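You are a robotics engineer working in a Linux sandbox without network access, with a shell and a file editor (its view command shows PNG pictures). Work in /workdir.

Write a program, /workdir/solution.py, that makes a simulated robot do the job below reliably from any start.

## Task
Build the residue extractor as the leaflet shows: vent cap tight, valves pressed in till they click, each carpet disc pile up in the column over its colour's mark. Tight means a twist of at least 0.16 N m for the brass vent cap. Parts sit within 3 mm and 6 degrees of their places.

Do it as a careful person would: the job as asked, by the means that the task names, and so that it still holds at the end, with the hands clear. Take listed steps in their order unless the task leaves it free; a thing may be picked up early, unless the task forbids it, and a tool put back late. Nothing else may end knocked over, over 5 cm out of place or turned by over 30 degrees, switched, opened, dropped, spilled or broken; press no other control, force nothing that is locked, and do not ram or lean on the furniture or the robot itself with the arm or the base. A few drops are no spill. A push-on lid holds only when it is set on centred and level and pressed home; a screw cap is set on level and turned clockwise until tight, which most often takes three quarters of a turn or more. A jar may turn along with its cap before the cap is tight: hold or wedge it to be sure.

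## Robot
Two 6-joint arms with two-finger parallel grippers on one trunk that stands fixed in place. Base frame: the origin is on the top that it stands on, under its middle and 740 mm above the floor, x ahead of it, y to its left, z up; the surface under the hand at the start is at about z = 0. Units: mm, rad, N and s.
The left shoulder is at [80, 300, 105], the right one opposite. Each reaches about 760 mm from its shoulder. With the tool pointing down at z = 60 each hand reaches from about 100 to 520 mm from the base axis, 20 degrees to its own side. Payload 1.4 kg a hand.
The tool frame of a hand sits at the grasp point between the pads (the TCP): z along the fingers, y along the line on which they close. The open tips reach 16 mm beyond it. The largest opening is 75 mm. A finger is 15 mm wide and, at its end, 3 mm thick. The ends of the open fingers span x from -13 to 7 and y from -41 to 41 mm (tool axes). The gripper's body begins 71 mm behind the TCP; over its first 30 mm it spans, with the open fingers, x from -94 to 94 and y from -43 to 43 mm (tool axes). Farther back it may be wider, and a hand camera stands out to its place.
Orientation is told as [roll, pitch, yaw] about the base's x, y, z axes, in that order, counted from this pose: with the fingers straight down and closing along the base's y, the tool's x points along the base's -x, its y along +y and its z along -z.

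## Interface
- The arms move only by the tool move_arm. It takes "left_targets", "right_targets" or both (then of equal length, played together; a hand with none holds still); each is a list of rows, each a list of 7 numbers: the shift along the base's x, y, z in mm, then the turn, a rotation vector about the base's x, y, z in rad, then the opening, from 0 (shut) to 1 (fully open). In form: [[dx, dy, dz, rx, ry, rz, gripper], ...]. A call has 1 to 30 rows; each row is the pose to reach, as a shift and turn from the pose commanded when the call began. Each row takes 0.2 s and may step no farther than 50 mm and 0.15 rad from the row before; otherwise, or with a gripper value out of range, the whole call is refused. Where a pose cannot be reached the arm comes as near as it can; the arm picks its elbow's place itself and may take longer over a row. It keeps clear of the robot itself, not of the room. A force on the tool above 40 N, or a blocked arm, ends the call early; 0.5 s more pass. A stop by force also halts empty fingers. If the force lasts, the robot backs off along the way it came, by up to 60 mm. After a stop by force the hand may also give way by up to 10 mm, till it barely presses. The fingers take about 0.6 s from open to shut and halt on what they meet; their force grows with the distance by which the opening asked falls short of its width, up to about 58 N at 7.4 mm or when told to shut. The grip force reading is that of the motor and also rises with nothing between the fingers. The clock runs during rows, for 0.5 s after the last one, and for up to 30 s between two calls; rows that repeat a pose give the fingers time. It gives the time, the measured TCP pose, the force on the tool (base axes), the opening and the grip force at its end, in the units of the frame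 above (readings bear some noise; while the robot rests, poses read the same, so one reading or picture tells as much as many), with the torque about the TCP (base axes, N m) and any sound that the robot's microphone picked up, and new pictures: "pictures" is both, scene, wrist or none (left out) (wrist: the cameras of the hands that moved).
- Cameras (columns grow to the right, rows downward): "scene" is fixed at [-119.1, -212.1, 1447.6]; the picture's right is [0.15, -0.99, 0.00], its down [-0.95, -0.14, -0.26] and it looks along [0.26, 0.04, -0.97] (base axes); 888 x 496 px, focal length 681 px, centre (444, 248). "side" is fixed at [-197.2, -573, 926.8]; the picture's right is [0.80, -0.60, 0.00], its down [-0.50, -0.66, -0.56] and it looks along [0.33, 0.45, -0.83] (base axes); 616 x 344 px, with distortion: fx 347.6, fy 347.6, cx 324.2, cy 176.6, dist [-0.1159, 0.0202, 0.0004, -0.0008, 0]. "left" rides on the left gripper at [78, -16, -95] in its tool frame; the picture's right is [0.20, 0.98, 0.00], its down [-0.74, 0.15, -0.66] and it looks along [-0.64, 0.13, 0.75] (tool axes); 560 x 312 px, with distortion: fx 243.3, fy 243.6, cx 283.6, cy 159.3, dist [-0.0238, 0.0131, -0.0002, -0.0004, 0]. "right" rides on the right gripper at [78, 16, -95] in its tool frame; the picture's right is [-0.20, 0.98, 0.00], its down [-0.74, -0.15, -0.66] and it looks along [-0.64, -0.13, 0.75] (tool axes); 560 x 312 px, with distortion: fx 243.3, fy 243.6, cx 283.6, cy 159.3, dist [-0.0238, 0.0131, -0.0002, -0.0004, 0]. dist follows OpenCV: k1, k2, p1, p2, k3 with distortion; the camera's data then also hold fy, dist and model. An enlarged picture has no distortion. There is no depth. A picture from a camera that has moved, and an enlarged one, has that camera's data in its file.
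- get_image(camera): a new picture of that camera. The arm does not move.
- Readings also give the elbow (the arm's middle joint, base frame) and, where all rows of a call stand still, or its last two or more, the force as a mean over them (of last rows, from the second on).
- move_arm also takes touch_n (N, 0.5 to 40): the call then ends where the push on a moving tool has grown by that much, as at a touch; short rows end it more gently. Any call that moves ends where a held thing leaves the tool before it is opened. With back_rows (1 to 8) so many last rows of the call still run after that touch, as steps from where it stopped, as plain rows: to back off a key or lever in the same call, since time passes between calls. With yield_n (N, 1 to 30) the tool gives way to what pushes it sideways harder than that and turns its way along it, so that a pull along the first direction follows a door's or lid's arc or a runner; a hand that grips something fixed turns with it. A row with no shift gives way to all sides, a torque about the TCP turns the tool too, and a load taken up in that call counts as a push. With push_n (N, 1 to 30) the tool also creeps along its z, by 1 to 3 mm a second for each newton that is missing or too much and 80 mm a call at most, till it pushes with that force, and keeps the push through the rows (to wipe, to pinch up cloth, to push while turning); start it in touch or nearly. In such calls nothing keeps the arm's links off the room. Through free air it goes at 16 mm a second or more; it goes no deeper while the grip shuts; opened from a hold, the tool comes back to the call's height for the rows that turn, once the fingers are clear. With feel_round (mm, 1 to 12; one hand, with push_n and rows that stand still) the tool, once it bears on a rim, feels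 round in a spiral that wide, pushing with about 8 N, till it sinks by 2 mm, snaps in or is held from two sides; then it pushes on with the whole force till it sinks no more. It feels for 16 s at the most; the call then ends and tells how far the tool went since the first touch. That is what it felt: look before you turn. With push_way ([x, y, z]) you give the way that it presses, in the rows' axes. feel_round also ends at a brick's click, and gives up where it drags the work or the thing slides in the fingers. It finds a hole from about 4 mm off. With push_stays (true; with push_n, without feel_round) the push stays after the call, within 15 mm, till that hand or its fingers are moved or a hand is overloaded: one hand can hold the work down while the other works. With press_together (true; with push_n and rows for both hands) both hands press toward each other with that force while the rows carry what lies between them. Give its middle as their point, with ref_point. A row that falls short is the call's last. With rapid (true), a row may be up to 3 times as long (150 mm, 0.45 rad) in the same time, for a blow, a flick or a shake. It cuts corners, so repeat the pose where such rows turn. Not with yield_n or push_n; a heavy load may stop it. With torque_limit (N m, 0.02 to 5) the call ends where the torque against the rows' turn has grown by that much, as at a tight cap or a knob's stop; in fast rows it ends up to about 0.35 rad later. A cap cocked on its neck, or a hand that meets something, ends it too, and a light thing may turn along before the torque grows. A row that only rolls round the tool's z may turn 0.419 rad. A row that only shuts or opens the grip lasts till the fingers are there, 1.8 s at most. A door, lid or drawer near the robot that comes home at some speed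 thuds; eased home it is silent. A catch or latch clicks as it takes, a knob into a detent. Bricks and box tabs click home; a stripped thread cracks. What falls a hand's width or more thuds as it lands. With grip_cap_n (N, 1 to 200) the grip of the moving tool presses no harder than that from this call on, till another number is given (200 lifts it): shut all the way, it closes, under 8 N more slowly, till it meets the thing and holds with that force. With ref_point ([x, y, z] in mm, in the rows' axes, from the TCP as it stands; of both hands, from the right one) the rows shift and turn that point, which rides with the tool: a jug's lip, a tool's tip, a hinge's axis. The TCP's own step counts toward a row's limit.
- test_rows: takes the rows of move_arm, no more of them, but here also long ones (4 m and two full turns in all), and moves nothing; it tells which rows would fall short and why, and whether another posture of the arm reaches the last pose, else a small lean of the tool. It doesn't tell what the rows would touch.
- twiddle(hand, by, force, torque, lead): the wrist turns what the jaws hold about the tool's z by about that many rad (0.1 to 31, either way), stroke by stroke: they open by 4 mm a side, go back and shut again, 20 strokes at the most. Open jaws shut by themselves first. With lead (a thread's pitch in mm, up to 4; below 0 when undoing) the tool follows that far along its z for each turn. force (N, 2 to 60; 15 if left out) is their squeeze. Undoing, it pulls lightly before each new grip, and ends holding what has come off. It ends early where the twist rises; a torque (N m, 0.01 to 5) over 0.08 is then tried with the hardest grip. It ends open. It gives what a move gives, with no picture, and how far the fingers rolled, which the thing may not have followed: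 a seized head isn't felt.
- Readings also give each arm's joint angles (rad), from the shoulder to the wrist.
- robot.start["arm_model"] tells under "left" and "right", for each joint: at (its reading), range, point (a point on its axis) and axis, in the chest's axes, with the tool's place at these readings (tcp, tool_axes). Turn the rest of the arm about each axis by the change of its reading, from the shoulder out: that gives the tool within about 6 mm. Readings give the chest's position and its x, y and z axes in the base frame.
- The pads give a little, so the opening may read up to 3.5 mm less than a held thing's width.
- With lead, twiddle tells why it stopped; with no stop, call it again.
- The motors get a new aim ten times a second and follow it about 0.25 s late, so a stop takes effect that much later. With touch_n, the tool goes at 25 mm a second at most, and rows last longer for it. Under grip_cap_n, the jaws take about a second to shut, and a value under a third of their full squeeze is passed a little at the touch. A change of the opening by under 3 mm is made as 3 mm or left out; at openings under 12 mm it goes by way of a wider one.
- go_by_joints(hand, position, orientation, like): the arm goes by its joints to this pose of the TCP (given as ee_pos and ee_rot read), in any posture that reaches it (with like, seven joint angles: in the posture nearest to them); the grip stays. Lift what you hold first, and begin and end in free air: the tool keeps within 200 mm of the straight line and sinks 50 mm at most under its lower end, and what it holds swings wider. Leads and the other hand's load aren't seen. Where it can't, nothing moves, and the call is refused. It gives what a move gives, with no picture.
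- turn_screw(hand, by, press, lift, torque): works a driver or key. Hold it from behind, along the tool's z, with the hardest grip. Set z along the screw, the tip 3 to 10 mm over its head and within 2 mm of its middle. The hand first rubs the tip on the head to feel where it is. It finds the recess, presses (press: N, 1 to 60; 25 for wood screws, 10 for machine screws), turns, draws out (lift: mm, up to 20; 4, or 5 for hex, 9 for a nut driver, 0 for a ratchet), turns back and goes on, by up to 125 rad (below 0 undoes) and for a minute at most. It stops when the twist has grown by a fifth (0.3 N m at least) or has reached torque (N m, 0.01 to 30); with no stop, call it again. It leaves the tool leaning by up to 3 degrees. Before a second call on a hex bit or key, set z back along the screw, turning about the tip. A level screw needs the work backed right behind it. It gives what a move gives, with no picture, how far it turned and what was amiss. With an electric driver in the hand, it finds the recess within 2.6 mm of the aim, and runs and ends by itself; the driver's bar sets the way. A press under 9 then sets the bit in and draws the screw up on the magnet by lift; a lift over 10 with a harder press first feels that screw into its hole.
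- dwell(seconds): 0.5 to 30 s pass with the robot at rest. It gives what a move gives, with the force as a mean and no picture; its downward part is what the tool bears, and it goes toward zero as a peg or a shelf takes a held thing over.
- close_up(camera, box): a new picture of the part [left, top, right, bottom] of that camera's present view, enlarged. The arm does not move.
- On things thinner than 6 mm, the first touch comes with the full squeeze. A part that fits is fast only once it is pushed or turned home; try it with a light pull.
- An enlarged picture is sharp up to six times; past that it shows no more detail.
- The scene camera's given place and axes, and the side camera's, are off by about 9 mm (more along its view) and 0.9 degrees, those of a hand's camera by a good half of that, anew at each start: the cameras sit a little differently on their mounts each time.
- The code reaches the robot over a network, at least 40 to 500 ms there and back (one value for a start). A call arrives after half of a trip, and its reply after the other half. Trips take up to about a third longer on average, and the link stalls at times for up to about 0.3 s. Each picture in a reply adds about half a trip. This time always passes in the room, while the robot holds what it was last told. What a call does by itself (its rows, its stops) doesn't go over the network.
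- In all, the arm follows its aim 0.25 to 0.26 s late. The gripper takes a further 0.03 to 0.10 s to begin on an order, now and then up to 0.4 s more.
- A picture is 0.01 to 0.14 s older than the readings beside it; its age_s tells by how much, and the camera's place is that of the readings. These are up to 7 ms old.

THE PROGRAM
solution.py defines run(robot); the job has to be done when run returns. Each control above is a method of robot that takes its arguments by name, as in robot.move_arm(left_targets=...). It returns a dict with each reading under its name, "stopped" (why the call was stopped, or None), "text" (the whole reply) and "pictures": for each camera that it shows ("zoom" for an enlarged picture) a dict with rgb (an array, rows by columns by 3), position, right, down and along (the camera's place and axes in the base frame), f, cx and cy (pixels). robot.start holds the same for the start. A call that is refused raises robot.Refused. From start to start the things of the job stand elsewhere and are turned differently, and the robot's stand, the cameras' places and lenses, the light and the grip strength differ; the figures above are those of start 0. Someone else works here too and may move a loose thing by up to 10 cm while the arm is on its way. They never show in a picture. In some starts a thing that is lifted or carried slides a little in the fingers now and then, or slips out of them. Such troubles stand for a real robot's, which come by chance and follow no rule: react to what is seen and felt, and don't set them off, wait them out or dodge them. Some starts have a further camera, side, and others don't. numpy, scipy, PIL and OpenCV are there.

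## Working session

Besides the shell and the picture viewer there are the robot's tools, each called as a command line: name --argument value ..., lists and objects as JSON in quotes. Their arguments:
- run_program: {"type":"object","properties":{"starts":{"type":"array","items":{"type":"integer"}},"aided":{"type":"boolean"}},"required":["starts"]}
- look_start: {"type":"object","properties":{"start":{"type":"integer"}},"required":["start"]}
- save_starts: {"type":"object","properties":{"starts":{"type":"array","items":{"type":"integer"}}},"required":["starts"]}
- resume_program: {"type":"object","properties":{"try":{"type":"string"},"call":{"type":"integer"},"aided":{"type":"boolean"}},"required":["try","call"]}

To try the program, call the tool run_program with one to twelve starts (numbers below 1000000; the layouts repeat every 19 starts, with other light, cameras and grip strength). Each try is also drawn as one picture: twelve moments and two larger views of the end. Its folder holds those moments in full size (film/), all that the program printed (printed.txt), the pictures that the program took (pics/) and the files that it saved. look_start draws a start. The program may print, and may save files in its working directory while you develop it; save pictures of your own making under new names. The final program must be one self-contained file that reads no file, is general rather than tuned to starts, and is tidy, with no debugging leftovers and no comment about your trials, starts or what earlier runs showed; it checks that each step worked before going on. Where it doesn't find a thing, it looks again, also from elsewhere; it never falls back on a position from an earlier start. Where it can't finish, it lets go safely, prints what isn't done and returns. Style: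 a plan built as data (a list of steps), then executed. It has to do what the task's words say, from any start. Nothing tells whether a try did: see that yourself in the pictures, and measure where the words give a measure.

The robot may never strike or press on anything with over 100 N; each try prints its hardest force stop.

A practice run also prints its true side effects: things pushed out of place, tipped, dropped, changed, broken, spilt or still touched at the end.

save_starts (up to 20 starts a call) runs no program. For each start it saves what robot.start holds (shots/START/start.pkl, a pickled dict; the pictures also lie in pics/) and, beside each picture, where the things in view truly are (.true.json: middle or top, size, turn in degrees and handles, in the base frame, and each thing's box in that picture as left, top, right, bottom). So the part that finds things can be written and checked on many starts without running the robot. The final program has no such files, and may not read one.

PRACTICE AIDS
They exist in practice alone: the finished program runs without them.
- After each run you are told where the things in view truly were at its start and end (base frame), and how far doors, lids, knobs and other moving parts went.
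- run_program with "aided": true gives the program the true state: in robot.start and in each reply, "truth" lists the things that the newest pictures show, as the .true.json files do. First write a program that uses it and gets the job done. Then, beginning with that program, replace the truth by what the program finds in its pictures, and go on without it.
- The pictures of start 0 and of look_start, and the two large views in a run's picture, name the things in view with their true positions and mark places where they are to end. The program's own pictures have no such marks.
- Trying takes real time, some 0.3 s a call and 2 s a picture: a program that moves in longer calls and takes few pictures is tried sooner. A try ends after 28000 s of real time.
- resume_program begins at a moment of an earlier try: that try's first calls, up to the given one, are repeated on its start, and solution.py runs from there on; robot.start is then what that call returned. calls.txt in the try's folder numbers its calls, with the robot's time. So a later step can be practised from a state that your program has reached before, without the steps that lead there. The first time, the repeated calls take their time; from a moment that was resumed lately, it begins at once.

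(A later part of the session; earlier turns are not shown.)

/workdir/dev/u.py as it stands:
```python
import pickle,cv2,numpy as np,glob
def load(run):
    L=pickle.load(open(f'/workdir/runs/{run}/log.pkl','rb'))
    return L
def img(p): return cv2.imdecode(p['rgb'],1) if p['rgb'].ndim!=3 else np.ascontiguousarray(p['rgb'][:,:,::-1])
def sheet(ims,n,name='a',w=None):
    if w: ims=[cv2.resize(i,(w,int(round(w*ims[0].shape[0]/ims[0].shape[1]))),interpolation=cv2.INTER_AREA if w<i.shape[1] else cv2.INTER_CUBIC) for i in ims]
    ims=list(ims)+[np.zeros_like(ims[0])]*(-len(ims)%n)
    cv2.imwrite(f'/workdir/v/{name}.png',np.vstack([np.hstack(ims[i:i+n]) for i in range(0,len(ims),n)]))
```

```bash
cd /workdir/src; cat p10_scout.py p6_search.py
```

```text
# ----------------------------------------------------------- finding the things

STOCK = {"base": 1, "leaflet": 1, "rack": 1, "lid": 1, "plate": 1, "strip": 1,
         "cap": 1, "valve": 4, "column": 4, "disc": 4, "vial": 4}
SURE_MERIT = 0.48


def around(point):
    """Points over a place, which a camera has to see to look at it."""
    return point + np.array([(0, 0, 25), (14, 0, 10), (-14, 0, 10), (0, 14, 10), (0, -14, 10)])


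@dataclass
class Sighting:
    """A resting pose with its sigmas, and the fit that began there (seen: in the camera's frame)."""
    merit: float
    kind: str
    start: np.ndarray
    sigmas: list
    camera: Node
    seen: np.ndarray
    fit: Fit

    @property
    def pose(self):
        return self.camera.pose @ self.seen


class Scout:
    """Searches the table, first with the fixed cameras and then with those of the hands."""

    def __init__(self, cell):
        self.cell, self.leads, self.lost, self.looks = cell, [], [], np.zeros(len(SPOTS))
        self.unsettled = True

    def missing(self, small=None):
        return [kind for kind, count in STOCK.items()
                if sum(not thing.suspect for thing in self.cell.all_of(kind)) < count
                and small in (None, kind in RESTING_TILTS)]

    def is_taken(self, shape, pose):
        """Whether a shape at this pose would stand inside something else."""
        balls = carry_balls(pose, shape.balls)
        balls[:, :3] = (balls[:, :3] + carry(pose, shape.middle)) / 2
        return Solids.join([STAND] + [thing.solids for thing in self.cell.things]).clearance(balls) < -1.5

    def footing(self, kind, pose, eye):
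        """A resting pose, raised onto any flat thing that lies under it, and its sigmas."""
        shape = SHAPES[kind]
        if kind not in RESTING_TILTS:
            return pose, [5, 5, 0.15, 0.002, 0.002, 0.05]
        centre = carry(pose, shape.middle)
        flats = Solids.join([thing.solids for thing in self.cell.all_of("plate", "strip", "foot")])
        probe = np.array([[*centre[:2], 1.0, 0]])
        if flats.clearance(probe + [0, 0, 3, 0]) < 0:
            pose = shifted(pose, (eye - centre) * SLAB / (eye - centre)[2])
        if flats.clearance(probe) < (14 if abs(pose[2, 2]) > 0.9 else shape.radius):
            return pose, [4, 4, 3.5, 0.22, 0.22, 0.15]
        return pose, [4, 4, 0.25, 0.015, 0.015, 0.1]

    def sightings(self, view, kinds, spots):
        """What shows of these kinds of things near the spots."""
        blockers, found = self.cell.blockers(view, slack=10.0), []
        pixels, depths = view.project(spots + UP * 15)
        spots = spots[view.inside(pixels, -10) & (depths > 50) & (depths < view.focal / 0.3)]
        clear = spots[~blockers.hide(spots + UP * 24, view.eye)]
        for kind in kinds if len(clear) else ():
            shape, tried = SHAPES[kind], []
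            near = busy_spots(view, clear, kind) if kind in RESTING_TILTS else spots
            for pose in likely_poses(view, kind, near) if len(near) else ():
                pose, sigmas = self.footing(kind, pose, view.eye)
                if (len(tried) >= 12 or any(np.abs(carry(pose - past, np.eye(3) * 20)).max() < 4 for past in tried)
                        or self.is_taken(shape, pose) or not has_its_colours(view, shape, pose, blockers)):
                    continue
                tried.append(pose)
                prior = np.diag(np.square(np.add(sigmas, [0, 0, 0.04 * shape.radius, 0.01, 0.01, 0])))
                fit = fit_shape(view, shape, pose, prior, blockers, 1 if kind in RESTING_TILTS else 3)
                whole = Trace(view, shape, fit.pose, NOTHING, cropped=False)
                merit = fit.merit * min(1.0, 0.3 + fit.count / max(len(whole), 40))
                if merit > 0.33 and has_its_colours(view, shape, fit.pose, blockers):
                    seen = inverse(view.camera.pose) @ fit.pose
                    found.append(Sighting(merit, kind, pose, sigmas, view.camera, seen, fit))
        return found

    def adopt(self, sightings, least=SURE_MERIT):
        """Takes the best sightings for what is missing, and keeps the weaker ones as leads."""
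        cell, adopted = self.cell, []
        for sighting in sorted(sightings, key=lambda s: (s.kind in ("strip", "vial"), -s.merit)):
            kind, shape = sighting.kind, SHAPES[sighting.kind]
            if self.is_taken(shape, sighting.pose) or self.is_taken(shape, sighting.start):
                continue
            if sighting.merit < least or kind not in self.missing():
                self.leads.append((sighting.merit, kind, carry(sighting.pose, shape.middle)))
                continue
            sigmas = [30, 30, *sighting.sigmas[2:]]
            thing = next((thing for thing in self.lost if thing.kind == kind), None)
            if thing:
                self.lost.remove(thing)
                thing.put(sighting.start, sigmas)
            else:
                thing = Thing(cell.filter, kind, sighting.start, sigmas)
            fit = replace(sighting.fit, twist=twist_between(thing.pose, sighting.pose, thing.centre))
            cell.filter.absorb(thing, sighting.camera, shape, fit)
            thing.sights = [sighting.camera.pose[:3, 3] - thing.centre]
            cell.things.append(thing)
            adopted.append(thing)
            if len(cell.all_of(kind)) > STOCK[kind]:
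                cell.things.remove(next(other for other in cell.all_of(kind) if other.suspect))
        return adopted

    def forget(self, thing):
        """Gives up where a thing was thought to be; the search for it begins there."""
        self.cell.things.remove(thing)
        self.lost.append(thing)
        thing.misses, thing.visits, thing.pile, self.unsettled = 0, 0, None, True
        self.looks[norm(SPOTS[:, :2] - thing.centre[:2], axis=1) < 130] = 0

    def doubt(self, point, reach):
        """Marks the loose things around a mishap for another look."""
        self.unsettled = True
        for thing in self.cell.all_of(*HOLDS):
            if not thing.parent and norm(thing.points[:, :2] - point[:2], axis=1).min() < reach:
                thing.sights, thing.visits = thing.sights[-1:], 0

    def overview(self, view):
        """Looks for the large things in a view, and for how far the bare table goes."""
        cell = self.cell
        cell.take_bearings(view)
        self.adopt(self.sightings(view, self.missing(small=False), SPOTS), 0.42)
        if np.trace(cell.filter.relation(cell.things[0], view.camera, view.eye)[1][3:, 3:]) < 0.025 ** 2:
            cell.room.widen(bare_table(view, cell.blockers(view, slack=15.0)))

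    def sweep(self, name, wanted=True):
        """Searches the wanted spots that a camera has in sight, tile by tile."""
        cell, view = self.cell, self.cell.picture(name)
        self.overview(view)
        kinds, found = self.missing(small=True), []
        pixels, depths = view.project(SPOTS + UP * 20)
        todo = np.flatnonzero(wanted & view.inside(pixels, 8) & (depths > 60) & (depths < view.focal / 0.3))
        todo = todo[~cell.blockers(view, slack=20.0).hide(SPOTS[todo] + UP * 24, view.eye)]
        while kinds and len(todo):
            first = todo[np.argmin(pixels[todo] @ [0.3, 1])]
            scale = view.focal / depths[first]
            tile = view.size / np.clip(1.5 / scale, 1, 5)
            margin = min(36 * scale, tile[1] / 4)
            band = todo[np.abs(pixels[todo, 1] - pixels[first, 1] - tile[1] / 2 + margin) <= tile[1] / 2 - margin + 1]
            corner = np.array([max(pixels[band, 0].min(), pixels[first, 0] - tile[0] + 2 * margin), pixels[first, 1]])
            corner = np.clip(corner - margin, 0, view.size - tile)
            inner = (np.clip(np.abs(pixels[todo] - corner - tile / 2) - tile / 2 + margin - 1, 0, None) == 0)
            inner |= np.abs(pixels[todo] - view.size / 2) > view.size / 2 - margin
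            done = (inner & (np.abs(pixels[todo] - corner - tile / 2) < tile / 2)).all(1) | (todo == first)
            found += self.sightings(cell.picture(name, np.r_[corner, corner + tile]), kinds, SPOTS[todo[done]])
            self.looks[todo[done]] += 1
            todo = todo[~done]
        self.adopt(found)

    def confirm(self, name, thing, least=0.42):
        """Checks a thing in an enlarged picture; if it isn't there, searches the place afresh."""
        cell = self.cell
        view = cell.zoom(name, thing.points, 14)
        seen = cell.observe(view, thing, least if thing.kind in HOLDS else 0.0)
        if seen and (not thing.small or has_its_colours(view, thing.shape, thing.pose, cell.blockers(view, [thing]))):
            self.note_pile(view, thing)
            cell.room.widen([thing.centre], 35 if thing.small else 0)
            return
        if thing.small and cell.share_in_sight(view, thing) < 0.55:
            return
        thing.misses += 1
        if thing.kind in HOLDS or thing.misses > 1:
            self.forget(thing)
            if thing.small:
                self.examine(name, thing.centre)
            else:
                self.overview(cell.picture(name))

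    def examine(self, name, point, reach=35.0):
        """Takes a close look at one place for any small part that is missing."""
        view = self.cell.zoom(name, np.array([point * [1, 1, 0], point * [1, 1, 0] + UP * 50]), reach)
        spots = SPOTS[norm(SPOTS[:, :2] - point[:2], axis=1) < reach]
        for thing in self.adopt(self.sightings(view, self.missing(small=True), spots), 0.42):
            self.note_pile(view, thing)
        self.leads = [lead for lead in self.leads if norm(lead[2][:2] - point[:2]) > 25]

    def note_pile(self, view, thing):
        if thing.kind == "disc":
            top, flank, _ = patch_colours(view, thing.shape, thing.pose, self.cell.blockers(view, [thing]))
            thing.pile = next((pile for pile in (top, thing.pile, flank) if pile is not None), None)

    def inspect(self, hand):
        """Checks whatever is still in doubt and lies in good sight of a hand's camera."""
        cell, view = self.cell, self.cell.picture(hand.name)
        cell.find_fingers(hand, view)
        if not cell.take_bearings(view):
            return
        for thing in sorted(cell.things, key=lambda thing: norm(thing.centre - view.eye)):
            sight = view.eye - thing.centre
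            news = all(angle_between(sight, past) > 0.3 or norm(past) > 560 for past in thing.sights)
            if (news and not thing.confirmed and thing.kind != "foot" and norm(sight) < min(520, 1.8 * sight[2])
                    and cell.share_in_sight(view, thing) > 0.85):
                self.confirm(hand.name, thing)

    def recheck(self, hand, thing):
        """Looks whether a part that a hand hovers over, and its neighbours, are still in place."""
        cell, view, place = self.cell, self.cell.picture(hand.name), thing.centre
        seen = cell.take_bearings(view)
        self.confirm(hand.name, thing, SURE_MERIT)
        for other in cell.all_of(*HOLDS):
            if (other not in (thing, *seen) and not other.parent and norm(other.centre - place) < 170
                    and cell.share_in_sight(view, other) > 0.9 and not cell.observe(view, other)):
                self.confirm(hand.name, other)
        if thing not in cell.things:
            self.sweep(hand.name, norm(SPOTS - place, axis=1) < 130)

    def read_marks(self):
        """The names of the colours that are marked on the base, station by station."""
        cell, sights = self.cell, []
        for _ in range(4):
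            base = cell.all_of("base")[0]
            marks = carry(base.pose, [(x, -53, DECK) for x in STATIONS])
            hand = self.visit(marks.mean(0), sights)
            view = cell.zoom(hand.name if hand else "scene", marks, 30)
            cell.observe(view, base)
            colours = patch_colours(view, base.shape, base.pose, cell.blockers(view, [base]))[:4]
            names = name_piles(colours)
            if sum(colour is not None and tint_of(colour) == name for colour, name in zip(colours, names)) >= 3:
                return names
            sights.append(view.eye - marks.mean(0))
        raise Trouble("the colour marks could not be read")

    def visit(self, point, sights=()):
        """Brings the nearer hand that can see a point from a new side to it, and returns that hand."""
        def preference(joints, ways):
            return from_above(joints, ways) + sum(3.0 * (ways @ unit(sight) > 0.92) for sight in sights)

        for hand in sorted(self.cell.hands, key=lambda hand: norm(arm_root(hand.side) - point)):
            self.cell.park(self.cell.other(hand))
            if self.cell.face(hand, around(point), preference):
                self.inspect(hand)
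                return hand
        return None

    def survey(self):
        """Finds all the things, and calibrates the arms and cameras by looking at them."""
        cell = self.cell
        for name in cell.fixed:
            self.overview(cell.lenses[name])
        for swivels in ((0.9, 1.3), (-0.3, -0.25)):
            if self.missing():
                for hand, swivel in zip(cell.hands, swivels):
                    cell.park(hand, swivel)
                self.sweep("scene", self.looks == 0)
        for hand, swivel in itertools.product(cell.hands, (0, -0.7, 0.3)):
            if {"base", "leaflet"} & set(self.missing()):
                cell.park(cell.other(hand))
                cell.travel(hand, np.array([hand.side * swivel, -0.55, 1.75, 1.45, 0, 0]), ceiling=PARTS_HEIGHT)
                self.overview(cell.picture(hand.name))
        if "base" in self.missing():
            raise Trouble("the extractor's base was not found")
        middle = cell.all_of("base")[0].centre
        for hand in cell.hands:
            cell.park(cell.other(hand))
            for roll in (0.0, -0.9, 0.9):
                if cell.face(hand, around(middle),
                             lambda joints, ways: from_above(joints, ways) + np.abs(joints[:, 5] - roll)):
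                    self.inspect(hand)
            cell.find_fingers(hand, cell.zoom(hand.name, carry(hand.pose, [[0, 45, 15], [0, -45, 15], [0, 0, -20]])))
        self.complete()

    def wanted(self):
        return set(self.missing()) & {"base", *HOLDS}

    def complete(self, rounds=20):
        """Goes on looking till every part is found and confirmed."""
        cell, visits = self.cell, []
        if self.lost and self.wanted():
            for hand in cell.hands:
                cell.park(hand)
            self.sweep("scene")
        for _ in range(rounds):
            wanted, unsure = self.wanted(), [thing for thing in cell.all_of(*HOLDS) if not thing.confirmed]
            places = [(thing.centre, thing.sights) for thing in unsure]
            places += [(point, []) for _, kind, point in sorted(self.leads, key=lambda lead: -lead[0])
                       if kind in wanted][:1]
            places += [(thing.centre, []) for thing in self.lost if thing.kind in wanted]
            places = [place for place in places if sum(norm(place[0] - past) < 30 for past, _ in visits) < 2]
            if not places and not wanted:
                break
            point, sights = places[0] if places else (self.least_searched(), [])
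            hand = self.visit(point, sights + [sight for past, sight in visits if norm(past - point) < 30])
            visits.append((point, hand.camera.pose[:3, 3] - point if hand else UP))
            for thing in unsure:
                thing.visits += norm(thing.centre - point) < 15
            if hand:
                self.search_around(hand, point)
            self.leads = [lead for lead in self.leads if norm(lead[2] - point) > 30]
            self.looks[norm(SPOTS - point, axis=1) < 100] += 0.5
        else:
            for thing in cell.things:
                thing.visits = -math.inf if thing.suspect else thing.visits
        self.unsettled = False

    def search_around(self, hand, point):
        """Searches what a hand's camera sees of the table around a point, a lead there first."""
        for _, kind, lead in self.leads:
            if kind in self.missing(small=True) and norm(lead - point) < 60:
                self.examine(hand.name, lead)
                break
        if self.wanted():
            self.sweep(hand.name, norm(SPOTS - point, axis=1) < 260)

    def least_searched(self):
        """The place among the known things around which the least has been searched."""
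        known = np.array([thing.centre for thing in self.cell.all_of("base", *HOLDS) + self.lost])
        apart = norm(SPOTS[:, None, :2] - known[:, :2], axis=2).min(1)
        free = Solids.join([STAND] + [thing.solids for thing in self.cell.all_of("base", "leaflet")])
        worth = 0.15 ** self.looks * np.exp(-(apart / 170) ** 2) * (free.heights(SPOTS + UP * 5).max(0).min(0) > 5)
        near = norm(SPOTS[::3, None] - SPOTS, axis=2) < 70
        return SPOTS[::3][np.argmax(worth[::3] * (near @ worth))] + UP * 15
# --------------------------------------------------------- searching a picture

RESTING_TILTS = {"valve": (90, 0, 180), "column": (0, 82, 180), "vial": (0, 90),
                 "disc": (0, 180, 90), "cap": (0, 180, 90)}
COLOURFUL = ("valve", "disc", "cap")
SPOTS = np.array([(x, y, 0.0) for x in range(-20, 800, 20) for y in range(-940, 760, 20)
                  if math.hypot(x - 60, abs(y) - 300) < 720])


def resting(kind, tilt, yaw=0.0):
    """The pose of a part that rests on the table with its middle over the origin."""
    shape, pose = SHAPES[kind], turn(2, yaw) @ turn(1, math.radians(tilt))
    x, y, _ = carry(pose, shape.middle)
    return shifted(pose, (-x, -y, -carry(pose, shape.corners)[:, 2].min()))


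def overhead(view, spots, height, grain):
    """The view as if its camera looked straight down: a shift on the table is one in it."""
    low, high = spots[:, :2].min(0), spots[:, :2].max(0)
    size = ((high - low) / grain).astype(int) + 1
    flat = np.mgrid[:size[0], :size[1]].T * grain * [1, -1] + [low[0], high[1]]
    pixels, depths = view.project(np.dstack([flat, np.full(flat.shape[:2], height)]))
    source = cv2.GaussianBlur(view.image, (0, 0), 0.4 * grain * view.scale(spots.mean(0)))
    centre = (view.eye[:2] - flat[0, 0]) * [1, -1] / grain + 0.5
    top = View({"rgb": sample(source, pixels), "f": (view.eye[2] - height) / grain, "cx": centre[0], "cy": centre[1]},
               SimpleNamespace(pose=frame(view.eye, np.diag([1.0, -1.0, -1.0]))))
    top.level(1)[1][~view.inside(pixels) | (depths < 20)] = 0
    return top


def busy_spots(view, spots, kind):
    """Those of the spots near which the picture has edges and, if the part has them, colours."""
    image, ways, _ = view.level(2)
    sign = norm(ways, axis=2) > 0.5
    if kind in COLOURFUL:
        balanced = image / view.camera.white + 1
        sign &= np.ptp(balanced, axis=2) > 0.17 * balanced.max(2)
    size = 2 * int(8 * view.scale(spots.mean(0))) + 1
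    share = cv2.blur(sign.astype(np.float32), (size, size))
    return spots[sample(share, view.project(spots + UP * 10)[0][None] / 2)[0] > 0.02]


def likely_poses(view, kind, spots):
    """Resting poses near the spots, those first at which the part's edges match best."""
    shape, found = SHAPES[kind], []
    grain, border = float(np.clip(shape.radius / 28, 0.9, 4)), shape.radius * 1.6 + 25
    for tilt in RESTING_TILTS.get(kind, (0,)):
        height = carry(resting(kind, tilt), shape.middle)[2]
        top = overhead(view, np.vstack([spots - border, spots + border]), height, grain)
        reach = float(np.clip(1.3 * grain * (view.eye[2] - height) / height, 20, 40 * grain))
        period = np.pi if kind in ("rack", "lid", "plate", "strip") else 2 * np.pi
        upright = kind in RESTING_TILTS and tilt % 180 == 0
        yaws = np.linspace(0, period, 1 if upright else int(period * shape.radius / grain / 4), endpoint=False)
        rests = [resting(kind, tilt, yaw) for yaw in yaws if kind != "leaflet" or math.cos(yaw) > 0.2]
        blocks = (spots - spots.min(0)) // (2 * reach)
        for block in np.unique(blocks, axis=0):
            near = spots[(blocks == block).all(1)]
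            place, steps = (near.min(0) + near.max(0)) / 2, int((np.ptp(near, axis=0).max() / 2 + 14) / grain)
            maps = []
            for rest in rests:
                trace = Trace(top, shape, shifted(rest, place), NOTHING, 3.0, 50, cropped=False)
                scores = shift_scores(top.level(1)[1], trace.pixels, trace.normals, steps)
                maps.append(scores * min(1, len(trace) / 25))
            for value, x, y in peaks(np.max(maps, axis=0), 3, 6):
                rest = rests[int(np.argmax([scores[y, x] for scores in maps]))]
                found.append((value, shifted(rest, place + np.array([x - steps, steps - y, 0]) * grain)))
    return [pose for value, pose in sorted(found, key=lambda item: -item[0]) if value > 0.2]


def chroma(colour):
    return np.asarray(colour, float) / np.mean(colour)


def tint_of(colour):
    """The name of a colour that is given relative to the table around it."""
    name = min(TINTS, key=lambda name: norm(chroma(colour) - chroma(TINTS[name])))
    if name == "grey":
        return "white" if colour.mean() > 1.08 else "dark" if colour.mean() < 0.75 else "grey"
    return name


def name_piles(colours):
    """Shares the names of the pile colours out among some colours, of which some may be None."""
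    def mismatch(names):
        return sum(norm(chroma(colour) - chroma(TINTS[name])) ** 2
                   for colour, name in zip(colours, names) if colour is not None)

    return min(itertools.permutations(PILES, len(colours)), key=mismatch)


def colours_at(view, points, blockers):
    """The colours of those of the points that the view can see."""
    pixels, depths = view.project(points)
    seen = view.inside(pixels) & (depths > 20) & ~blockers.hide(points, view.eye)
    return sample(view.smooth, pixels[None])[0][seen] + 1.0


def table_white(view, blockers):
    """The colour cast of a camera, from the greyest spots of the table ahead."""
    colours = colours_at(view, SPOTS[norm(SPOTS - [300, 0, 0], axis=1) < 420], blockers)
    colours = np.vstack([np.ones(3), colours / colours.mean(1, keepdims=True)])
    return np.median(colours[np.argsort(colours.std(1))[:len(colours) * 2 // 3 + 1]], axis=0)


def bare_table(view, blockers):
    """The spots at which a view shows the grey or blue top of the bench, rather than a wall."""
    grid = np.mgrid[-200:780:20, -960:980:20, 0:1][..., 0].T.astype(float)
    pixels, depths = view.project(grid)
    colours = (sample(view.smooth, pixels) + 1) / view.camera.white
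    seen = view.inside(pixels) & (depths > 50)
    seen[seen] = ~blockers.hide(grid[seen], view.eye)
    level = colours.mean(2)
    tints = colours / level[..., None]
    grey = (norm(tints - 1, axis=2) < 0.06) & (level > 0.45 * np.percentile(np.r_[level[seen], 0], 75))
    table = seen & (grey | (tints[..., 2] - tints[..., 0] > 0.3))
    return grid[cv2.erode(table.astype(np.uint8), np.ones((3, 3), np.uint8), borderValue=0) > 0]


def patch_colours(view, shape, pose, blockers):
    """The colour of each patch of a shape; None where too little of it shows."""
    blockers = Solids.join([blockers, shape.solids.moved(pose).grown(-0.5)])
    angles = np.arange(0, 2 * np.pi, 0.15)
    around = np.c_[np.cos(angles), np.sin(angles), 0 * angles] * (shape.radius + 12)
    table = colours_at(view, around + carry(pose, shape.middle) * [1, 1, 0], blockers)
    light = view.camera.white * (np.median(table.mean(1)) if len(table) > 4 else np.median(view.smooth[::8, ::8]))
    found = []
    for spots, _ in shape.patches:
        points, normals = carry(pose, spots[:, :3]), spots[:, 3:] @ pose[:3, :3].T
        facing = normals @ unit(view.eye - points.mean(0)) > 0.4
        colours = colours_at(view, points[facing], blockers) if facing.any() else []
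        found.append(np.median(colours, axis=0) / light if len(colours) >= 8 else None)
    return found


def colour_checks(view, shape, pose, blockers):
    """For each patch of a shape that shows, whether it has the right colour."""
    colours = patch_colours(view, shape, pose, blockers)
    return [tint_of(colour) in tints for colour, (_, tints) in zip(colours, shape.patches) if colour is not None]


def has_its_colours(view, shape, pose, blockers):
    return set(colour_checks(view, shape, pose, blockers)) == {True}
```

```bash
cd /workdir/src; cat p7_hand.py; sed -n 1,111p p5_body.py
```

```text
# ------------------------------------------------------------ driving an arm

WEIGHTS = {"rack": 0.8, "lid": 1.6, "cap": 0.4}


class Trouble(Exception):
    """A step that did not go as it should."""


class Hand:
    """One arm with its gripper and camera.

    The joints stick and trail their aim. So the aim leads each joint by its
    friction band while it moves, and returns to the band's middle at rest.
    """

    BAND = np.array([0.01, 0.018, 0.02, 0.023, 0.02, 0.016])
    RESPONSE = np.array([0.38, 0.55, 0.55, 0.33, 0.33, 0.38])
    STIFFNESS = np.array([80.0, 80.0, 80.0, 10.0, 10.0, 10.0]) * 1000

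    def __init__(self, cell, name):
        self.cell, self.name, self.side = cell, name, SIDES[name]
        start = cell.robot.start
        self.wrist = Wrist(cell.filter, self.side, self.read_joints(start))
        self.camera = Node(cell.filter, camera_pose(start["pictures"][name]),
                           [4.5] * 3 + [0.005] * 3, self.wrist, (0, 0, 0))
        self.lens = View(start["pictures"][name], self.camera)
        self.leads = np.array([-self.BAND, self.BAND])
        self.squeeze = None
        self.load, self.load_width, self.mishaps = None, 0.0, []
        self.read(start)
        self.aim, self.grip = self.wrist.joints, self.opening

    def read_joints(self, reply):
        """Joint angles, from their coarse readings sharpened by the tool's pose."""
        a, b, _, c, d, e, f = reply[self.name + "_joint angles"]
        joints = np.array([-self.side * a, b, c, d, -self.side * (e - np.pi / 2), -self.side * f])
        axes = Rotation.from_euler("xyz", reply[self.name + "_ee_rot"]).as_matrix() @ FINGERS_DOWN
        told, pose = frame(reply[self.name + "_ee_pos"], axes), tool_pose(self.side, joints)
        weights = np.repeat([0.006, 1.0], 3)
        slopes = joint_twists(self.side, joints, pose[:3, 3]) * weights[:, None]
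        miss = twist_between(pose, told, pose[:3, 3]) * weights
        return joints + np.linalg.solve(slopes.T @ slopes + np.eye(6), slopes.T @ miss)

    def read(self, reply):
        self.wrist.read(self.read_joints(reply))
        self.opening = float(reply[self.name + "_opening"])

    @property
    def pose(self):
        return self.wrist.pose

    @property
    def joints(self):
        return self.wrist.angles

    def fingers_at(self, pose):
        return finger_shape(round(max(self.opening, self.load_width), 1)).solids.moved(pose).grown(0.7)

    def solids_at(self, joints):
        frames = joint_frames(self.side, joints)
        balls = np.vstack([link_balls(frames), carry_balls(frames[-1], palm_balls(self.side))])
        return Solids.join([self.fingers_at(frames[-1]), ball_solids(balls)])

    @property
    def load_balls(self):
        return self.load and carry_balls(self.load.local, self.load.shape.balls)

    @property
    def sag(self):
        return self.sag_at(self.joints)

    def sag_at(self, joints):
        if not self.load:
            return np.zeros(6)
        return self.bias(joints, UP * WEIGHTS.get(self.load.kind, 0.1), carry(self.load.local, self.load.middle))

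    @property
    def rest_aim(self):
        return self.wrist.joints + self.leads.mean(0) + self.sag

    def room(self, joints):
        """How far true joint angles, or their readings, are from the nearest stop."""
        return np.minimum(joint_room(joints), joint_room(self.wrist.reading_for(joints)))

    def take_aim(self):
        """Tells the arm to stay where it is, after which its aim is known."""
        self.aim = a, b, c, d, e, f = within_stops(self.rest_aim)
        pose = tool_pose(self.side, self.aim)
        angles = Rotation.from_matrix(pose[:3, :3] @ FINGERS_DOWN).as_euler("xyz")
        posture = np.array([-self.side * a, b, 0, c, d, np.pi / 2 - self.side * e, -self.side * f])
        with suppress(Trouble):
            self.cell.call("go_by_joints", hand=self.name, position=pose[:3, 3].tolist(),
                           orientation=angles.tolist(), like=posture.tolist())

    def send(self, aims, **options):
        """Runs through the joint aims, a row each, split where a row is too long."""
        aims = within_stops(aims)
        stops, last = [], tool_pose(self.side, self.aim)
        for start, end in zip([self.aim, *aims], aims):
            for count in itertools.count(1):
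                part = [start + (end - start) * (i + 1) / count for i in range(count)]
                poses = [tool_pose(self.side, aim) for aim in part]
                steps = np.array([twist_between(a, b, a[:3, 3]) for a, b in zip([last, *poses], poses)])
                if norm(steps[:, :3], axis=1).max() < 48 and norm(steps[:, 3:], axis=1).max() < 0.145:
                    break
            stops, last = stops + list(zip(part, poses)), poses[-1]
        if self.squeeze:
            options["grip_cap_n"] = self.squeeze
        for first in range(0, len(stops), 30):
            batch, origin = stops[first:first + 30], tool_pose(self.side, self.aim)
            rows = [self.row(origin, pose, self.grip) for _, pose in batch]
            reply = self.cell.call("move_arm", **{self.name + "_targets": rows}, **options)
            self.aim = batch[-1][0]
            if reply["stopped"]:
                self.aim = self.wrist.joints
                raise Trouble(f"the {self.name} arm was stopped: {reply['stopped']}")

    def objection(self, path, opening):
        """How the robot, which keeps clear of itself, takes some joint angles: 0 if they are free,
        infinite if it won't follow them, 0.5 if they leave no play at their end or it cannot tell."""
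        path = [self.wrist.reading_for(joints) for joints in path[-12:]]
        aloft = np.r_[np.clip(path[0][0], -0.9, 0.9), 0.0, 1.3, 1.0, 0.0, path[0][5]]
        lead_in = [*np.linspace(self.aim, aloft, 7)[1:], *np.linspace(aloft, path[0], 7)[1:-1]]
        poses = [tool_pose(self.side, joints) for joints in lead_in + path]
        play = [shifted(poses[-1], (x, y, -3)) for x, y in ((7, 0), (0, 7), (-7, 0), (0, -7))]
        rows = [self.row(tool_pose(self.side, self.aim), pose, opening) for pose in poses + play]
        answer = self.cell.call("test_rows", **{self.name + "_targets": rows})["text"]
        short = re.search(r"\(row (\d+): ([^;]*)", answer)
        if not short:
            return 0.0
        return math.inf if len(lead_in) < int(short[1]) <= len(poses) and "other arm" not in short[2] else 0.5

    @staticmethod
    def row(origin, pose, opening):
        return [*twist_between(origin, pose, origin[:3, 3]).tolist(), min(1.0, opening / FULL_OPENING)]

    def bias(self, joints, force, point=(0, 0, 0)):
        """The shift of the aim that makes a point in the tool frame push with a force."""
        place = carry(tool_pose(self.side, joints), point)
        return joint_twists(self.side, joints, place)[:3].T @ force / self.STIFFNESS

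    def glide(self, path, hold=3, free=True, force=None, point=(0, 0, 0), relax=True, **options):
        """Follows true joint angles and comes to rest at the last of them."""
        path = [self.wrist.reading_for(joints) for joints in path]
        aims, way, last = [], np.zeros(6), self.wrist.joints
        for joints in path:
            moving = np.abs(joints - last) > 0.0008
            way, last = np.where(moving, np.sign(joints - last), way), np.where(moving, joints, last)
            aims.append(joints + self.leads.mean(0) + way * (self.leads[1] - self.leads[0]) / 2)
        aims += [aims[-1]] * (hold - 1) + [path[-1] + self.leads.mean(0)] * relax
        if force is not None:
            aims = [aim + self.bias(aim, force, point) for aim in aims]
        aims = [aim + self.sag_at(aim) for aim in aims]
        self.send(aims, **options)
        miss = path[-1] - self.wrist.joints
        if free and np.abs(miss).max() > 0.04:
            self.take_aim()
            self.send([*spaced(self.aim, aims[-2], 0.05), aims[-2], aims[-1]])
            if np.abs(path[-1] - self.wrist.joints).max() > 0.05:
                self.take_aim()
                raise Trouble(f"the {self.name} arm did not get where it was sent")
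        elif free and hold >= 3 and np.abs(miss).max() < 0.03:
            self.learn(way, 0.45 * np.clip(miss, -0.012, 0.012))

    def line(self, *targets, step=8.0):
        """Joint angles along straight lines through tool poses."""
        poses = []
        for start, end in zip([self.pose, *targets], targets):
            twists = spaced(np.zeros(6), twist_between(start, end, start[:3, 3]), [step] * 3 + [step / 120] * 3)
            poses += [nudged(start, twist, start[:3, 3]) for twist in twists]
        path = solve_joints(self.side, np.array(poses))
        if joint_room(path).min() < -0.2:
            raise Trouble(f"the {self.name} arm cannot keep to a straight line")
        return [kept_within_stops(self.side, joints, pose) for joints, pose in zip(path, poses)]

    def dip(self, angle):
        """Turns the shoulder alone, and leads it farther as long as it has not come along."""
        start, shoulder = self.joints, np.eye(6)[1]
        for lead in (0, 0.006, 0.012, 0.018):
            self.glide(spaced(self.joints, start + shoulder * (angle + math.copysign(lead, angle)), 0.008), free=False)
            if (self.joints - start)[1] / angle > 0.7:
                break

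    def pulse(self, change):
        """A brief tug that moves stuck joints by a small, bounded amount."""
        way, before = np.sign(change), self.wrist.joints
        tug = np.where(way > 0, self.leads[1], self.leads[0]) + way * 0.003 + change / self.RESPONSE
        self.send([np.where(way != 0, before + self.sag + tug, self.rest_aim), self.rest_aim + change])
        short = (change - (self.wrist.joints - before)) / self.RESPONSE
        self.learn(way, 0.7 * np.clip(short, -0.016, 0.016))

    def learn(self, way, shift):
        """Shifts the edges of the friction bands that the joints just ran on."""
        self.leads += shift * np.array([way < 0, way > 0]) + 0.4 * shift * np.array([way > 0, way < 0])
        middle, half = self.leads.mean(0), (self.leads[1] - self.leads[0]) / 2
        half = np.clip(half, 0.6 * self.BAND, 1.7 * self.BAND)
        self.leads = np.clip(middle, -0.012, 0.012) + np.outer([-1, 1], half)

    def expect(self, joints):
        """Draws the friction bands toward their usual widths in a new posture."""
        band = self.BAND.copy()
        band[1] = 0.009 + norm((tool_pose(self.side, joints)[:3, 3] - arm_root(self.side))[:2]) / 35000
        self.leads += 0.4 * (np.array([-band, band]) - self.leads)

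    def small_step(self, point, twist, scales):
        """The joint change for a small twist about a point. It moves as few joints as
        will put the tool's turn right, since each one that comes unstuck lands a little off."""
        slopes = scales @ joint_twists(self.side, self.joints, point)
        wanted, best = scales @ twist, (math.inf, None)
        for used in map(np.array, itertools.product((0, 1), repeat=6)):
            part = slopes * used
            change = np.linalg.solve(part.T @ part + np.eye(6) * 100, part.T @ wanted)
            cost = np.sum((part @ change - wanted) ** 2) + np.sum((part * (0.0007 + 0.2 * np.abs(change))) ** 2)
            best = min(best, (cost + 100 * change @ change, change), key=lambda item: item[0])
        if np.abs(slopes @ best[1] - wanted)[3:].max() < 0.9:
            return best[1]
        change = np.linalg.solve(slopes.T @ slopes + np.eye(6) * 30, slopes.T @ wanted)
        return change / max(1.0, np.abs(change).max() / 0.15)

    def steer(self, miss, scales, tries=7):
        """Nudges the arm till the scaled twist that miss() gives is within one, and tells whether it
        came near that. If not, it may have met something, and what it felt is not learnt."""
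        leads = self.leads.copy()
        for attempt in range(tries):
            point, twist = miss()
            if np.abs(scales @ twist).max() < 1:
                return True
            if attempt == 4 and np.abs(scales @ twist).max() > 4:
                self.leads = leads.copy()
                self.take_aim()
            change = self.small_step(point, twist, scales)
            if np.abs(change).max() > 0.016:
                self.glide([self.joints + change])
            elif change.any():
                self.pulse(change)
        near = np.abs(scales @ miss()[1]).max() < 3
        self.leads = self.leads if near else leads
        return near

    @contextmanager
    def trying(self, tool):
        """Remembers the tool pose if there is trouble at it."""
        try:
            yield
        except Trouble:
            self.mishaps.append(tool)
            raise

    def wariness(self, tools):
        """What tool poses cost for being like those at which there was trouble."""
        cost = np.zeros(tools.shape[:-2])
        for mishap in self.mishaps:
            near = norm(tools[..., :3, 3] - mishap[:3, 3], axis=-1) < 25
            cost += near * (0.7 + 2 * np.exp(-(norm(tools[..., :3, :3] - mishap[:3, :3], axis=(-2, -1)) / 0.6) ** 2))
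        return cost

    def set_fingers(self, opening, squeeze=None):
        self.grip, self.squeeze = opening, squeeze or self.squeeze
        self.send([self.aim] * 2)
# ------------------------------------------------------- the robot's own body

FULL_OPENING = 75.0
FINGER_TIP, FINGER_FRONT = 15.5, 7.0


def finger_back(z):
    return np.interp(z, (-60, -50, -40, -20, 0, FINGER_TIP), (-96, -90, -66, -42, -20, -6))


def finger_thickness(z):
    return np.interp(z, (-60, -42, -12, FINGER_TIP), (27, 20, 7.7, 2.8))


@lru_cache(maxsize=64)
def finger_shape(opening):
    """The fingers as the hand's own camera sees them, in the tool frame."""
    tip, outer, knee = (5.8, 0.1, 14.3), (6.5, 2.8, 14.9), (6.6, 7.7, -13.4)
    heel, waist = (-6.4, 0.1, 14), [(6.6, 1.4, -13.4), (-29.2, 0.7, -13.4), (-29.2, 5, -13.4)]
    root = list(itertools.product((7, -70), (3, 28), (-62,)))
    shape = Shape().box((-98, 12), (-43, 43), (-86, -61))
    for sign in (-1, 1):
        def placed(*corners):
            return (np.array(corners) + [0, opening / 2, 0]) * [1, sign, 1]
        shape.line(*placed((6.9, 19.7, -43), knee, outer, tip, heel, (-36.3, 0.8, -22)))
        shape.bulk(placed(tip, outer, knee, heel, (-6.4, 2.8, 14), *waist))
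        shape.bulk(placed(knee, *waist, *root))
    return shape


@lru_cache(maxsize=64)
def finger_balls(opening):
    balls = []
    for z in (14, 11, 7.5, 3.5, -1, -6, -12, -19, -28, -38, -50):
        radius = finger_thickness(z) / 2
        back, front = finger_back(z) + radius, FINGER_FRONT - radius
        for x in (back, *spaced([back], [front], 2 * radius + 1)[:, 0]):
            balls += [(x, sign * (opening / 2 + radius), z, radius) for sign in (-1, 1)]
    return np.array(balls)


@lru_cache(maxsize=2)
def palm_balls(side):
    rail = [(x, y, -73, 16) for x in (-85, -64, -43, -22, -1) for y in (-31, -10, 10, 31)]
    motor = [(-44, 0, -105, 34), (-44, 0, -135, 34), (-86, 0, -103, 20), (-44, 0, -166, 40)]
    stalk = [(x, -side * x / 5, -121, 14) for x in (-5, 15, 35, 55)]
    return np.array(rail + motor + stalk + [(84, -17 * side, -108, 22)], float)


UPPER_ARM = np.array([(0, 0, 0, 48), (-4, 0, 50, 46)] + [(-4, 0, z, 38) for z in np.linspace(100, 264, 4)])
FOREARM = np.array([(-60, 0, z, 38) for z in np.linspace(30, 245, 6)])
WRIST_MOTOR = np.array([(x, y, z, 19.0) for x in (-54, -77)
                        for y, z in ((0, 87), (15, 77), (-15, 77), (12, 58), (-12, 58), (0, 44))])


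def link_balls(frames):
    """Balls along the upper arm (first six), the forearm and the motor beside the wrist."""
    return np.vstack([carry_balls(pose, balls) for pose, balls in zip(frames[1:], (UPPER_ARM, FOREARM, WRIST_MOTOR))])


def arm_balls(side, joints, opening):
    frames = joint_frames(side, joints)
    hand = np.vstack([palm_balls(side), finger_balls(round(opening))[::3] + [0, 0, 0, 4]])
    return np.vstack([link_balls(frames), carry_balls(frames[-1], hand)])


def lowest_point(balls):
    return float((balls[:, 2] - balls[:, 3]).min())


def ball_gap(one, other):
    apart = norm(one[:, None, :3] - other[:, :3], axis=2)
    return float((apart - one[:, 3:] - other[:, 3]).min())


def ball_solids(balls):
    """Solids that enclose the balls."""
    planes = np.repeat(Shape().box((-1, 1), (-1, 1), (-1, 1)).solids.planes, len(balls), axis=0)
    planes[..., 3] = -np.einsum("nfi,ni->nf", planes[..., :3], balls[:, :3]) - balls[:, 3:]
    return Solids(planes, balls * [1, 1, 1, 1.25], np.ones(len(balls), bool))


def stand_shape():
    """The trunk, which leans back, and the turrets of the arms."""
    shape = Shape().turned((48, 0), (48, 32), (36, 32), (30, 105))
    for heights in ((100, 250), (250, 400), (400, 550), (550, 750)):
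        shape.bulk([(x + 33 - z / 3, y, z) for x in (-22, 22) for y in (-22, 22) for z in heights])
    for side in SIDES.values():
        x, y, _ = arm_root(side)
        shape.turned((34, 0), (34, 60), (45, 75), (45, 145), at=(x, y))
    return shape


STAND = stand_shape().solids
KEEP_OUT = np.vstack([np.linspace((60, y - 70, 43, 31), (60, y + 70, 43, 31), 11) for y in (-300, 300)]
                     + [(60, -300, 105, 33), (60, 300, 105, 33), (1, 0, 34, 41)]
                     + [np.linspace((12, 0, 75, 9), (-140, 0, 475, 20), 21)])
JAW_HULL = np.array([(-1, 35, 9, 19), (0, 47, -34, 19), (-2, 54, -65, 22), (-32, 38, -28, 24), (-49, 26, -64, 49),
                     (-85, 55, -64, 20), (-44, 0, -135, 37), (-86, 0, -103, 23), (-44, 0, -166, 43)], float)
TURRET_HULL, WRIST_HULL = np.array([(25.0, 0, 0, 32)]), np.array([(-76.0, 0, 69, 38)])
UPPER_HULL = np.linspace((11, 0, 30, 28), (-36, 0, 255, 28), 12)
BODY_DOUBT = 8.0


def body_gap(side, frames, shoulder):
    """How far an arm is from where the robot stops it, to keep clear of its body and the other shoulder."""
    hand = np.vstack([JAW_HULL, JAW_HULL[:6] * [1, -1, 1, 1], (80, -19 * side, -114, 28)])
    moving = np.vstack([carry_balls(frames[-1], hand), carry_balls(frames[3], WRIST_HULL)])
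    body = np.vstack([KEEP_OUT, carry_balls(frames[0], TURRET_HULL), carry_balls(frames[1], UPPER_HULL),
                      shoulder - [0, 0, 0, 12]])
    return min(ball_gap(moving, body), ball_gap(carry_balls(frames[2], FOREARM), KEEP_OUT) - 4) - 2
```

```bash
cd /workdir/dev; cat d2.py; cat t139.py; cat t125.py; sed -n 1,60p d1.py
```

```text
from d1 import *
import d1
traced(S.Scout,'recheck','complete','doubt'); traced(S.Scout,'read_marks',result=True)
traced(S.Porter,'set_down','set_aside','back_off','write_off','recover')
traced(S.Fitter,'insert','clearing_trip'); traced(S.Fitter,'enter','verify',result=True)
def wrap(cls,name):
    def deco(g):
        fn=getattr(cls,name); setattr(cls,name,functools.wraps(fn)(lambda *a,**k:g(fn,*a,**k)))
    return deco
_st=S.Fitter.stroke
def stroke(h,p): r=_st(h,p); say('  stroke',len(p),r); return r
S.Fitter.stroke=staticmethod(stroke)
@wrap(S.Fitter,'watchers')
def _(fn,self,h,seat,st,sights): r=fn(self,h,seat,st,sights); say('  watchers',r,sights[-1]); return r
@wrap(S.Hand,'dip')
def _(fn,self,a): q=self.joints; n=d1.TAP.n; fn(self,a); say('    dip',a*1000,'got',(self.joints-q)[1]*1000,'in',d1.TAP.n-n)
@wrap(S.Cell,'miscounted')
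def _(fn,self,v,t,m): r=fn(self,v,t,m); r and say('  MISCOUNTED',t); return r
def deg(v): return np.degrees(v).round(1)
@wrap(S.Porter,'pick')
def _(fn,self,t):
    say('  PICK',t.hand,t.thing,'final' if t.final else 'to '+fmt(t.put.part),'lean',round(math.degrees(t.grip.lean)),'h',t.grip.point[2],'cost',t.take.cost,t.put.cost); return fn(self,t)
@wrap(S.Porter,'pinch')
def _(fn,self,h,t,g,sq):
    try: return fn(self,h,t,g,sq)
    finally: say('    pinch',h.opening,'of',g.width,'F',d1.TAP.last.get(h.name+'_finger_force'))
@wrap(S.Hand,'steer')
def _(fn,self,miss,scales,*a):
    e=miss()[1]; n=d1.TAP.n; r=fn(self,miss,scales,*a); f=miss()[1]; say('    steer',e[:3].round(1),deg(e[3:]),'->',f[:3].round(1),'in',d1.TAP.n-n); return r
@wrap(S.Fitter,'look_at')
def _(fn,self,names,seat,t,*a):
    r=fn(self,names,seat,t,*a); a_,l,d=self.placing(seat,t); say('    placing',t.kind,'aside',a_,'lean',math.degrees(l),'depth',d,'seen',[x.kind for x in r]); return r
@wrap(S.Fitter,'bear_down')
def _(fn,self,h,t):
    p=h.pose; r=fn(self,h,t); say('    pushed',(h.pose-p)[:3,3],self.cell.sounds); return r
@wrap(S.Job,'advance')
def _(fn,self):
    T=d1.TAP; os.makedirs('cp',exist_ok=True)
    if self.plan:
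        pickle.dump(self,open(f'cp/{T.n:04d}.pkl','wb'))
        if 'cmp' not in T.__dict__: T.cmp=1; say('missing',self.scout.missing()); compare(self.cell,start_number())
        say('=====',next((s.title for s in self.open_steps()),'END'),'cpu',time.process_time())
        if STOP(self): return False
    try:
        if not self.plan:
            if self.untidy: self.fitter.porter.recover(self.untidy-1); self.untidy=0
            self.scout.survey(); self.plan=make_plan(self.scout.read_marks()); return True
        return fn(self)
    except Trouble as e: say('  TROUBLE',str(e)); raise
STOP=lambda job:False
def go(robot,resume=None,finish=True):
    tap=Tap(robot)
    try:
        if resume: job=pickle.load(open(resume,'rb')); job.cell.robot=tap; tap.cmp=1
        else: job=Job(tap)
        try: job.work()
        finally:
            if finish: job.finish()
    except Exception: say(traceback.format_exc()); print(traceback.format_exc()[-300:])
    finally: tap.dump()
def trimmed(skip=(),tmax=1e9,tries=5):
    global STOP
    def stop(job):
        job.plan=[s for s in job.plan if s.seat.kind not in skip]
        for s in job.open_steps()[:1]:
            if job.tries.get(s,0)>=tries:
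                say('  SKIPPING',s.title); print('SKIP',s.title); job.plan=[p for p in job.plan if not p.seat.rests_on(s.seat)]
        return d1.TAP.t>tmax
    STOP=stop
from d1 import *
import sys,collections
S.Hand.objection=lambda h,p,o:0.
J=pickle.load(open(f'{rundir("032_start289")}/cp/1710.pkl','rb')); c=J.cell; F=J.fitter
st=J.open_steps()[0]; t=F.candidates(st.seat)[0]
bb=S.Relay.blocked_berth; N=[0]
def blocked(self,trip,take,put):
    r=bb(self,trip,take,put); print('blocked?',N[0],'take' if r is take else 'put' if r is put else None,trip.hand.name,round(math.degrees(trip.grip.lean)),fmt(trip.put.part),trip.take.cost,trip.put.cost); return r
S.Relay.blocked_berth=blocked
ch=S.Relay.cheapest
def cheapest(self): N[0]+=1; r=ch(self); N.append(r[0]); return r
S.Relay.cheapest=cheapest
R=Relay(c,[t],partial(F.berth_at,st.seat)); tr=R.first_trip(); print(tr,N[0],N[-1],len(R.takes[0])); print(free_spots(c,'disc'))
L=pickle.load(open(rundir('032_start289')+'/log.pkl','rb'))
for n,(m,k,r) in enumerate(L,1):
    if n>1710 and m=='move_arm' and (max(norm(r['left_force']),norm(r['right_force']))>6 or n>2440 or 'heard' in r['text']): print(n,list(k)[0],r['left_ee_pos'],r['left_force'],r['right_ee_pos'],r['right_force'])
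from d1 import *
import sys
from multiprocessing import Pool
N=[0]
def obj(h,path,op): N[0]+=1; return 0.
S.Hand.objection=obj
def job(a):
    run,cp=a
    J=pickle.load(open(f'{rundir(run)}/cp/{cp:04d}.pkl','rb')); c=J.cell; F=J.fitter
    for h in c.hands: h.mishaps=[]
    st=J.open_steps()[0]; things=F.candidates(st.seat); things=[min(things,key=lambda t:t.centre[0])]; t0=time.process_time(); N[0]=0
    tr=Relay(c,things,partial(F.berth_at,st.seat)).first_trip()
    if not tr: return f'{run} {st.title} none {time.process_time()-t0:.0f}'
    sp=Space(c,tr.hand,[tr.thing],postures=[c.parking(c.other(tr.hand))]); q=solve_joints(tr.hand.side,tr.take.tool)
    sk=np.degrees(rotation_vector((inverse(tr.take.part)@tr.take.tool@inverse(tr.grip.pose))[:3,:3])).round()
    return f'{run} {st.title} {fmt(tr.thing)} {tr.hand.name} final {tr.final} lean {math.degrees(tr.grip.lean):.0f} h {tr.grip.point[2]} skew {sk} cost {tr.take.cost:.1f} {tr.put.cost:.1f} q {q.round(2)} gaps {sp.gaps(q,tr.take.opening).round()} {sp.gaps(solve_joints(tr.hand.side,tr.take.above),tr.take.opening).round()} op {tr.take.opening} tests {N[0]} cpu {time.process_time()-t0:.0f}'
if __name__=='__main__':
    for r in Pool(2).imap(job,[('030_start270',639),('030_start282',1039),('030_start280',1161),('030_start283',932)]): print(r,flush=True)
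import pickle,cv2,numpy as np,glob,time,json,os,traceback,functools
import S
from S import *
from u import sheet
cv2.setNumThreads(1)
np.set_printoptions(suppress=True,linewidth=200,precision=2)
TAP=None
def fmt(x):
    if isinstance(x,(float,np.floating)): return f'{x:.2f}'
    if isinstance(x,S.Thing): return f'{x.kind}@{x.centre.round().astype(int).tolist()}'.replace(' ','')
    if isinstance(x,S.Hand): return x.name
    if isinstance(x,np.ndarray): return str(x.round(2)) if x.size<=7 else (f'T{x[:3,3].round(1)}z{x[:3,2].round(2)}' if x.shape==(4,4) else f'<{x.shape}>')
    if isinstance(x,(list,tuple)): return '['+' '.join(map(fmt,x[:8]))+']'
    if isinstance(x,(str,int,bool,type(None),np.bool_,np.integer)): return str(x)
    return '<'+type(x).__name__+'>'
def say(*a):
    s=' '.join(map(fmt,a))
    if TAP: print(f'[{TAP.n} {TAP.t:.0f}s]',s,file=TAP.out)
    else: print(s)
S.say=say
def draw(v,items,scale=1,im=None):
    if im is None: im=cv2.resize(np.ascontiguousarray(v.image[:,:,::-1]),None,fx=scale,fy=scale,interpolation=cv2.INTER_CUBIC)
    for it in items:
        sh,T=it[:2]; col=it[2] if len(it)>2 else (0,0,255); bl=it[3] if len(it)>3 else NOTHING
        for p in Trace(v,sh,T,bl,4/scale**.5,2000).pixels: cv2.circle(im,tuple(np.round(((p+.5)*scale-.5)*16).astype(int)),7,col,-1,cv2.LINE_AA,4)
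    return im
def label(im,s,y=16,col=(0,255,255)):
    cv2.putText(im,s,(4,y),0,.5,(0,0,0),3); cv2.putText(im,s,(4,y),0,.5,col,1); return im
def truthpose(t):
    n=t['name'].split()[-1]; c=np.array(t['centre']); R=turn(2,np.radians(t['yaw']))
    if n=='valve' or t['tilt']: R=R@turn(1,np.radians(t['tilt']))
    return n,frame(c)@R@frame([0,0,-t['size'][2]/2])
def truth_of(layout): return json.load(open(f'/workdir/shots/{layout%19}/pics/000_scene.true.json'))['things']
class Tap:
    def __init__(s,robot):
        global TAP; TAP=s; s.r=robot; s.start=robot.start; s.Refused=robot.Refused; s.n=0; s.k=0; s.t=0; s.log=[]; s.truth=robot.start.get('truth')
        for d in ('dbg','snap'): os.makedirs(d,exist_ok=True)
        s.out=open('out.txt','w',buffering=1); s.t0=time.time()
    def __getattr__(s,m):
        def f(**k):
            r=getattr(s.r,m)(**k); s.n+=1; s.t=r.get('time_s',s.t); s.last=r; s.log.append((m,k,{a:b for a,b in r.items() if a!='pictures'}))
            if r.get('truth'): s.truth=r['truth']
            ex=[l for l in r['text'].split('\n') if not l.startswith(('left','right','time_s','chest','head pan','stops so far'))] if m not in('close_up','get_image','test_rows') else []
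            if r['stopped'] or ex: say('  !',m,r['stopped'],ex)
            return r
        return f
    def dump(s): say('cpu',time.process_time(),'wall',time.time()-s.t0); pickle.dump(s.log,open('log.pkl','wb'))
S.View.__getstate__=lambda s:{k:v for k,v in s.__dict__.items() if k not in('image','smooth','levels','dbg','flattened')}
S.Cell.__getstate__=lambda s:{k:v for k,v in s.__dict__.items() if k!='robot'}
_pic=S.Cell.picture
def picture(self,name,box=None):
    v=_pic(self,name,box)
    if TAP:
        if not hasattr(TAP,'keep'): cv2.imwrite(f'dbg/{TAP.n:04d}.jpg',v.image[:,:,::-1])
        TAP.k+=1; pickle.dump((self,name,TAP.k),open(f'snap/{TAP.n:04d}.pkl','wb')); v.n=TAP.n; v.name=name
    return v
S.Cell.picture=picture
def rundir(run): return glob.glob(f'/workdir/runs/{run}*')[0]
def snap(run,n):
    d=rundir(run); c,name,k=pickle.load(open(f'{d}/snap/{n:04d}.pkl','rb')); f=sorted((f for f in glob.glob(f'{d}/pics/*.png') if '/000_' not in f),key=lambda f:int(f.split('/')[-1].split('_')[0]))[k-1]
```

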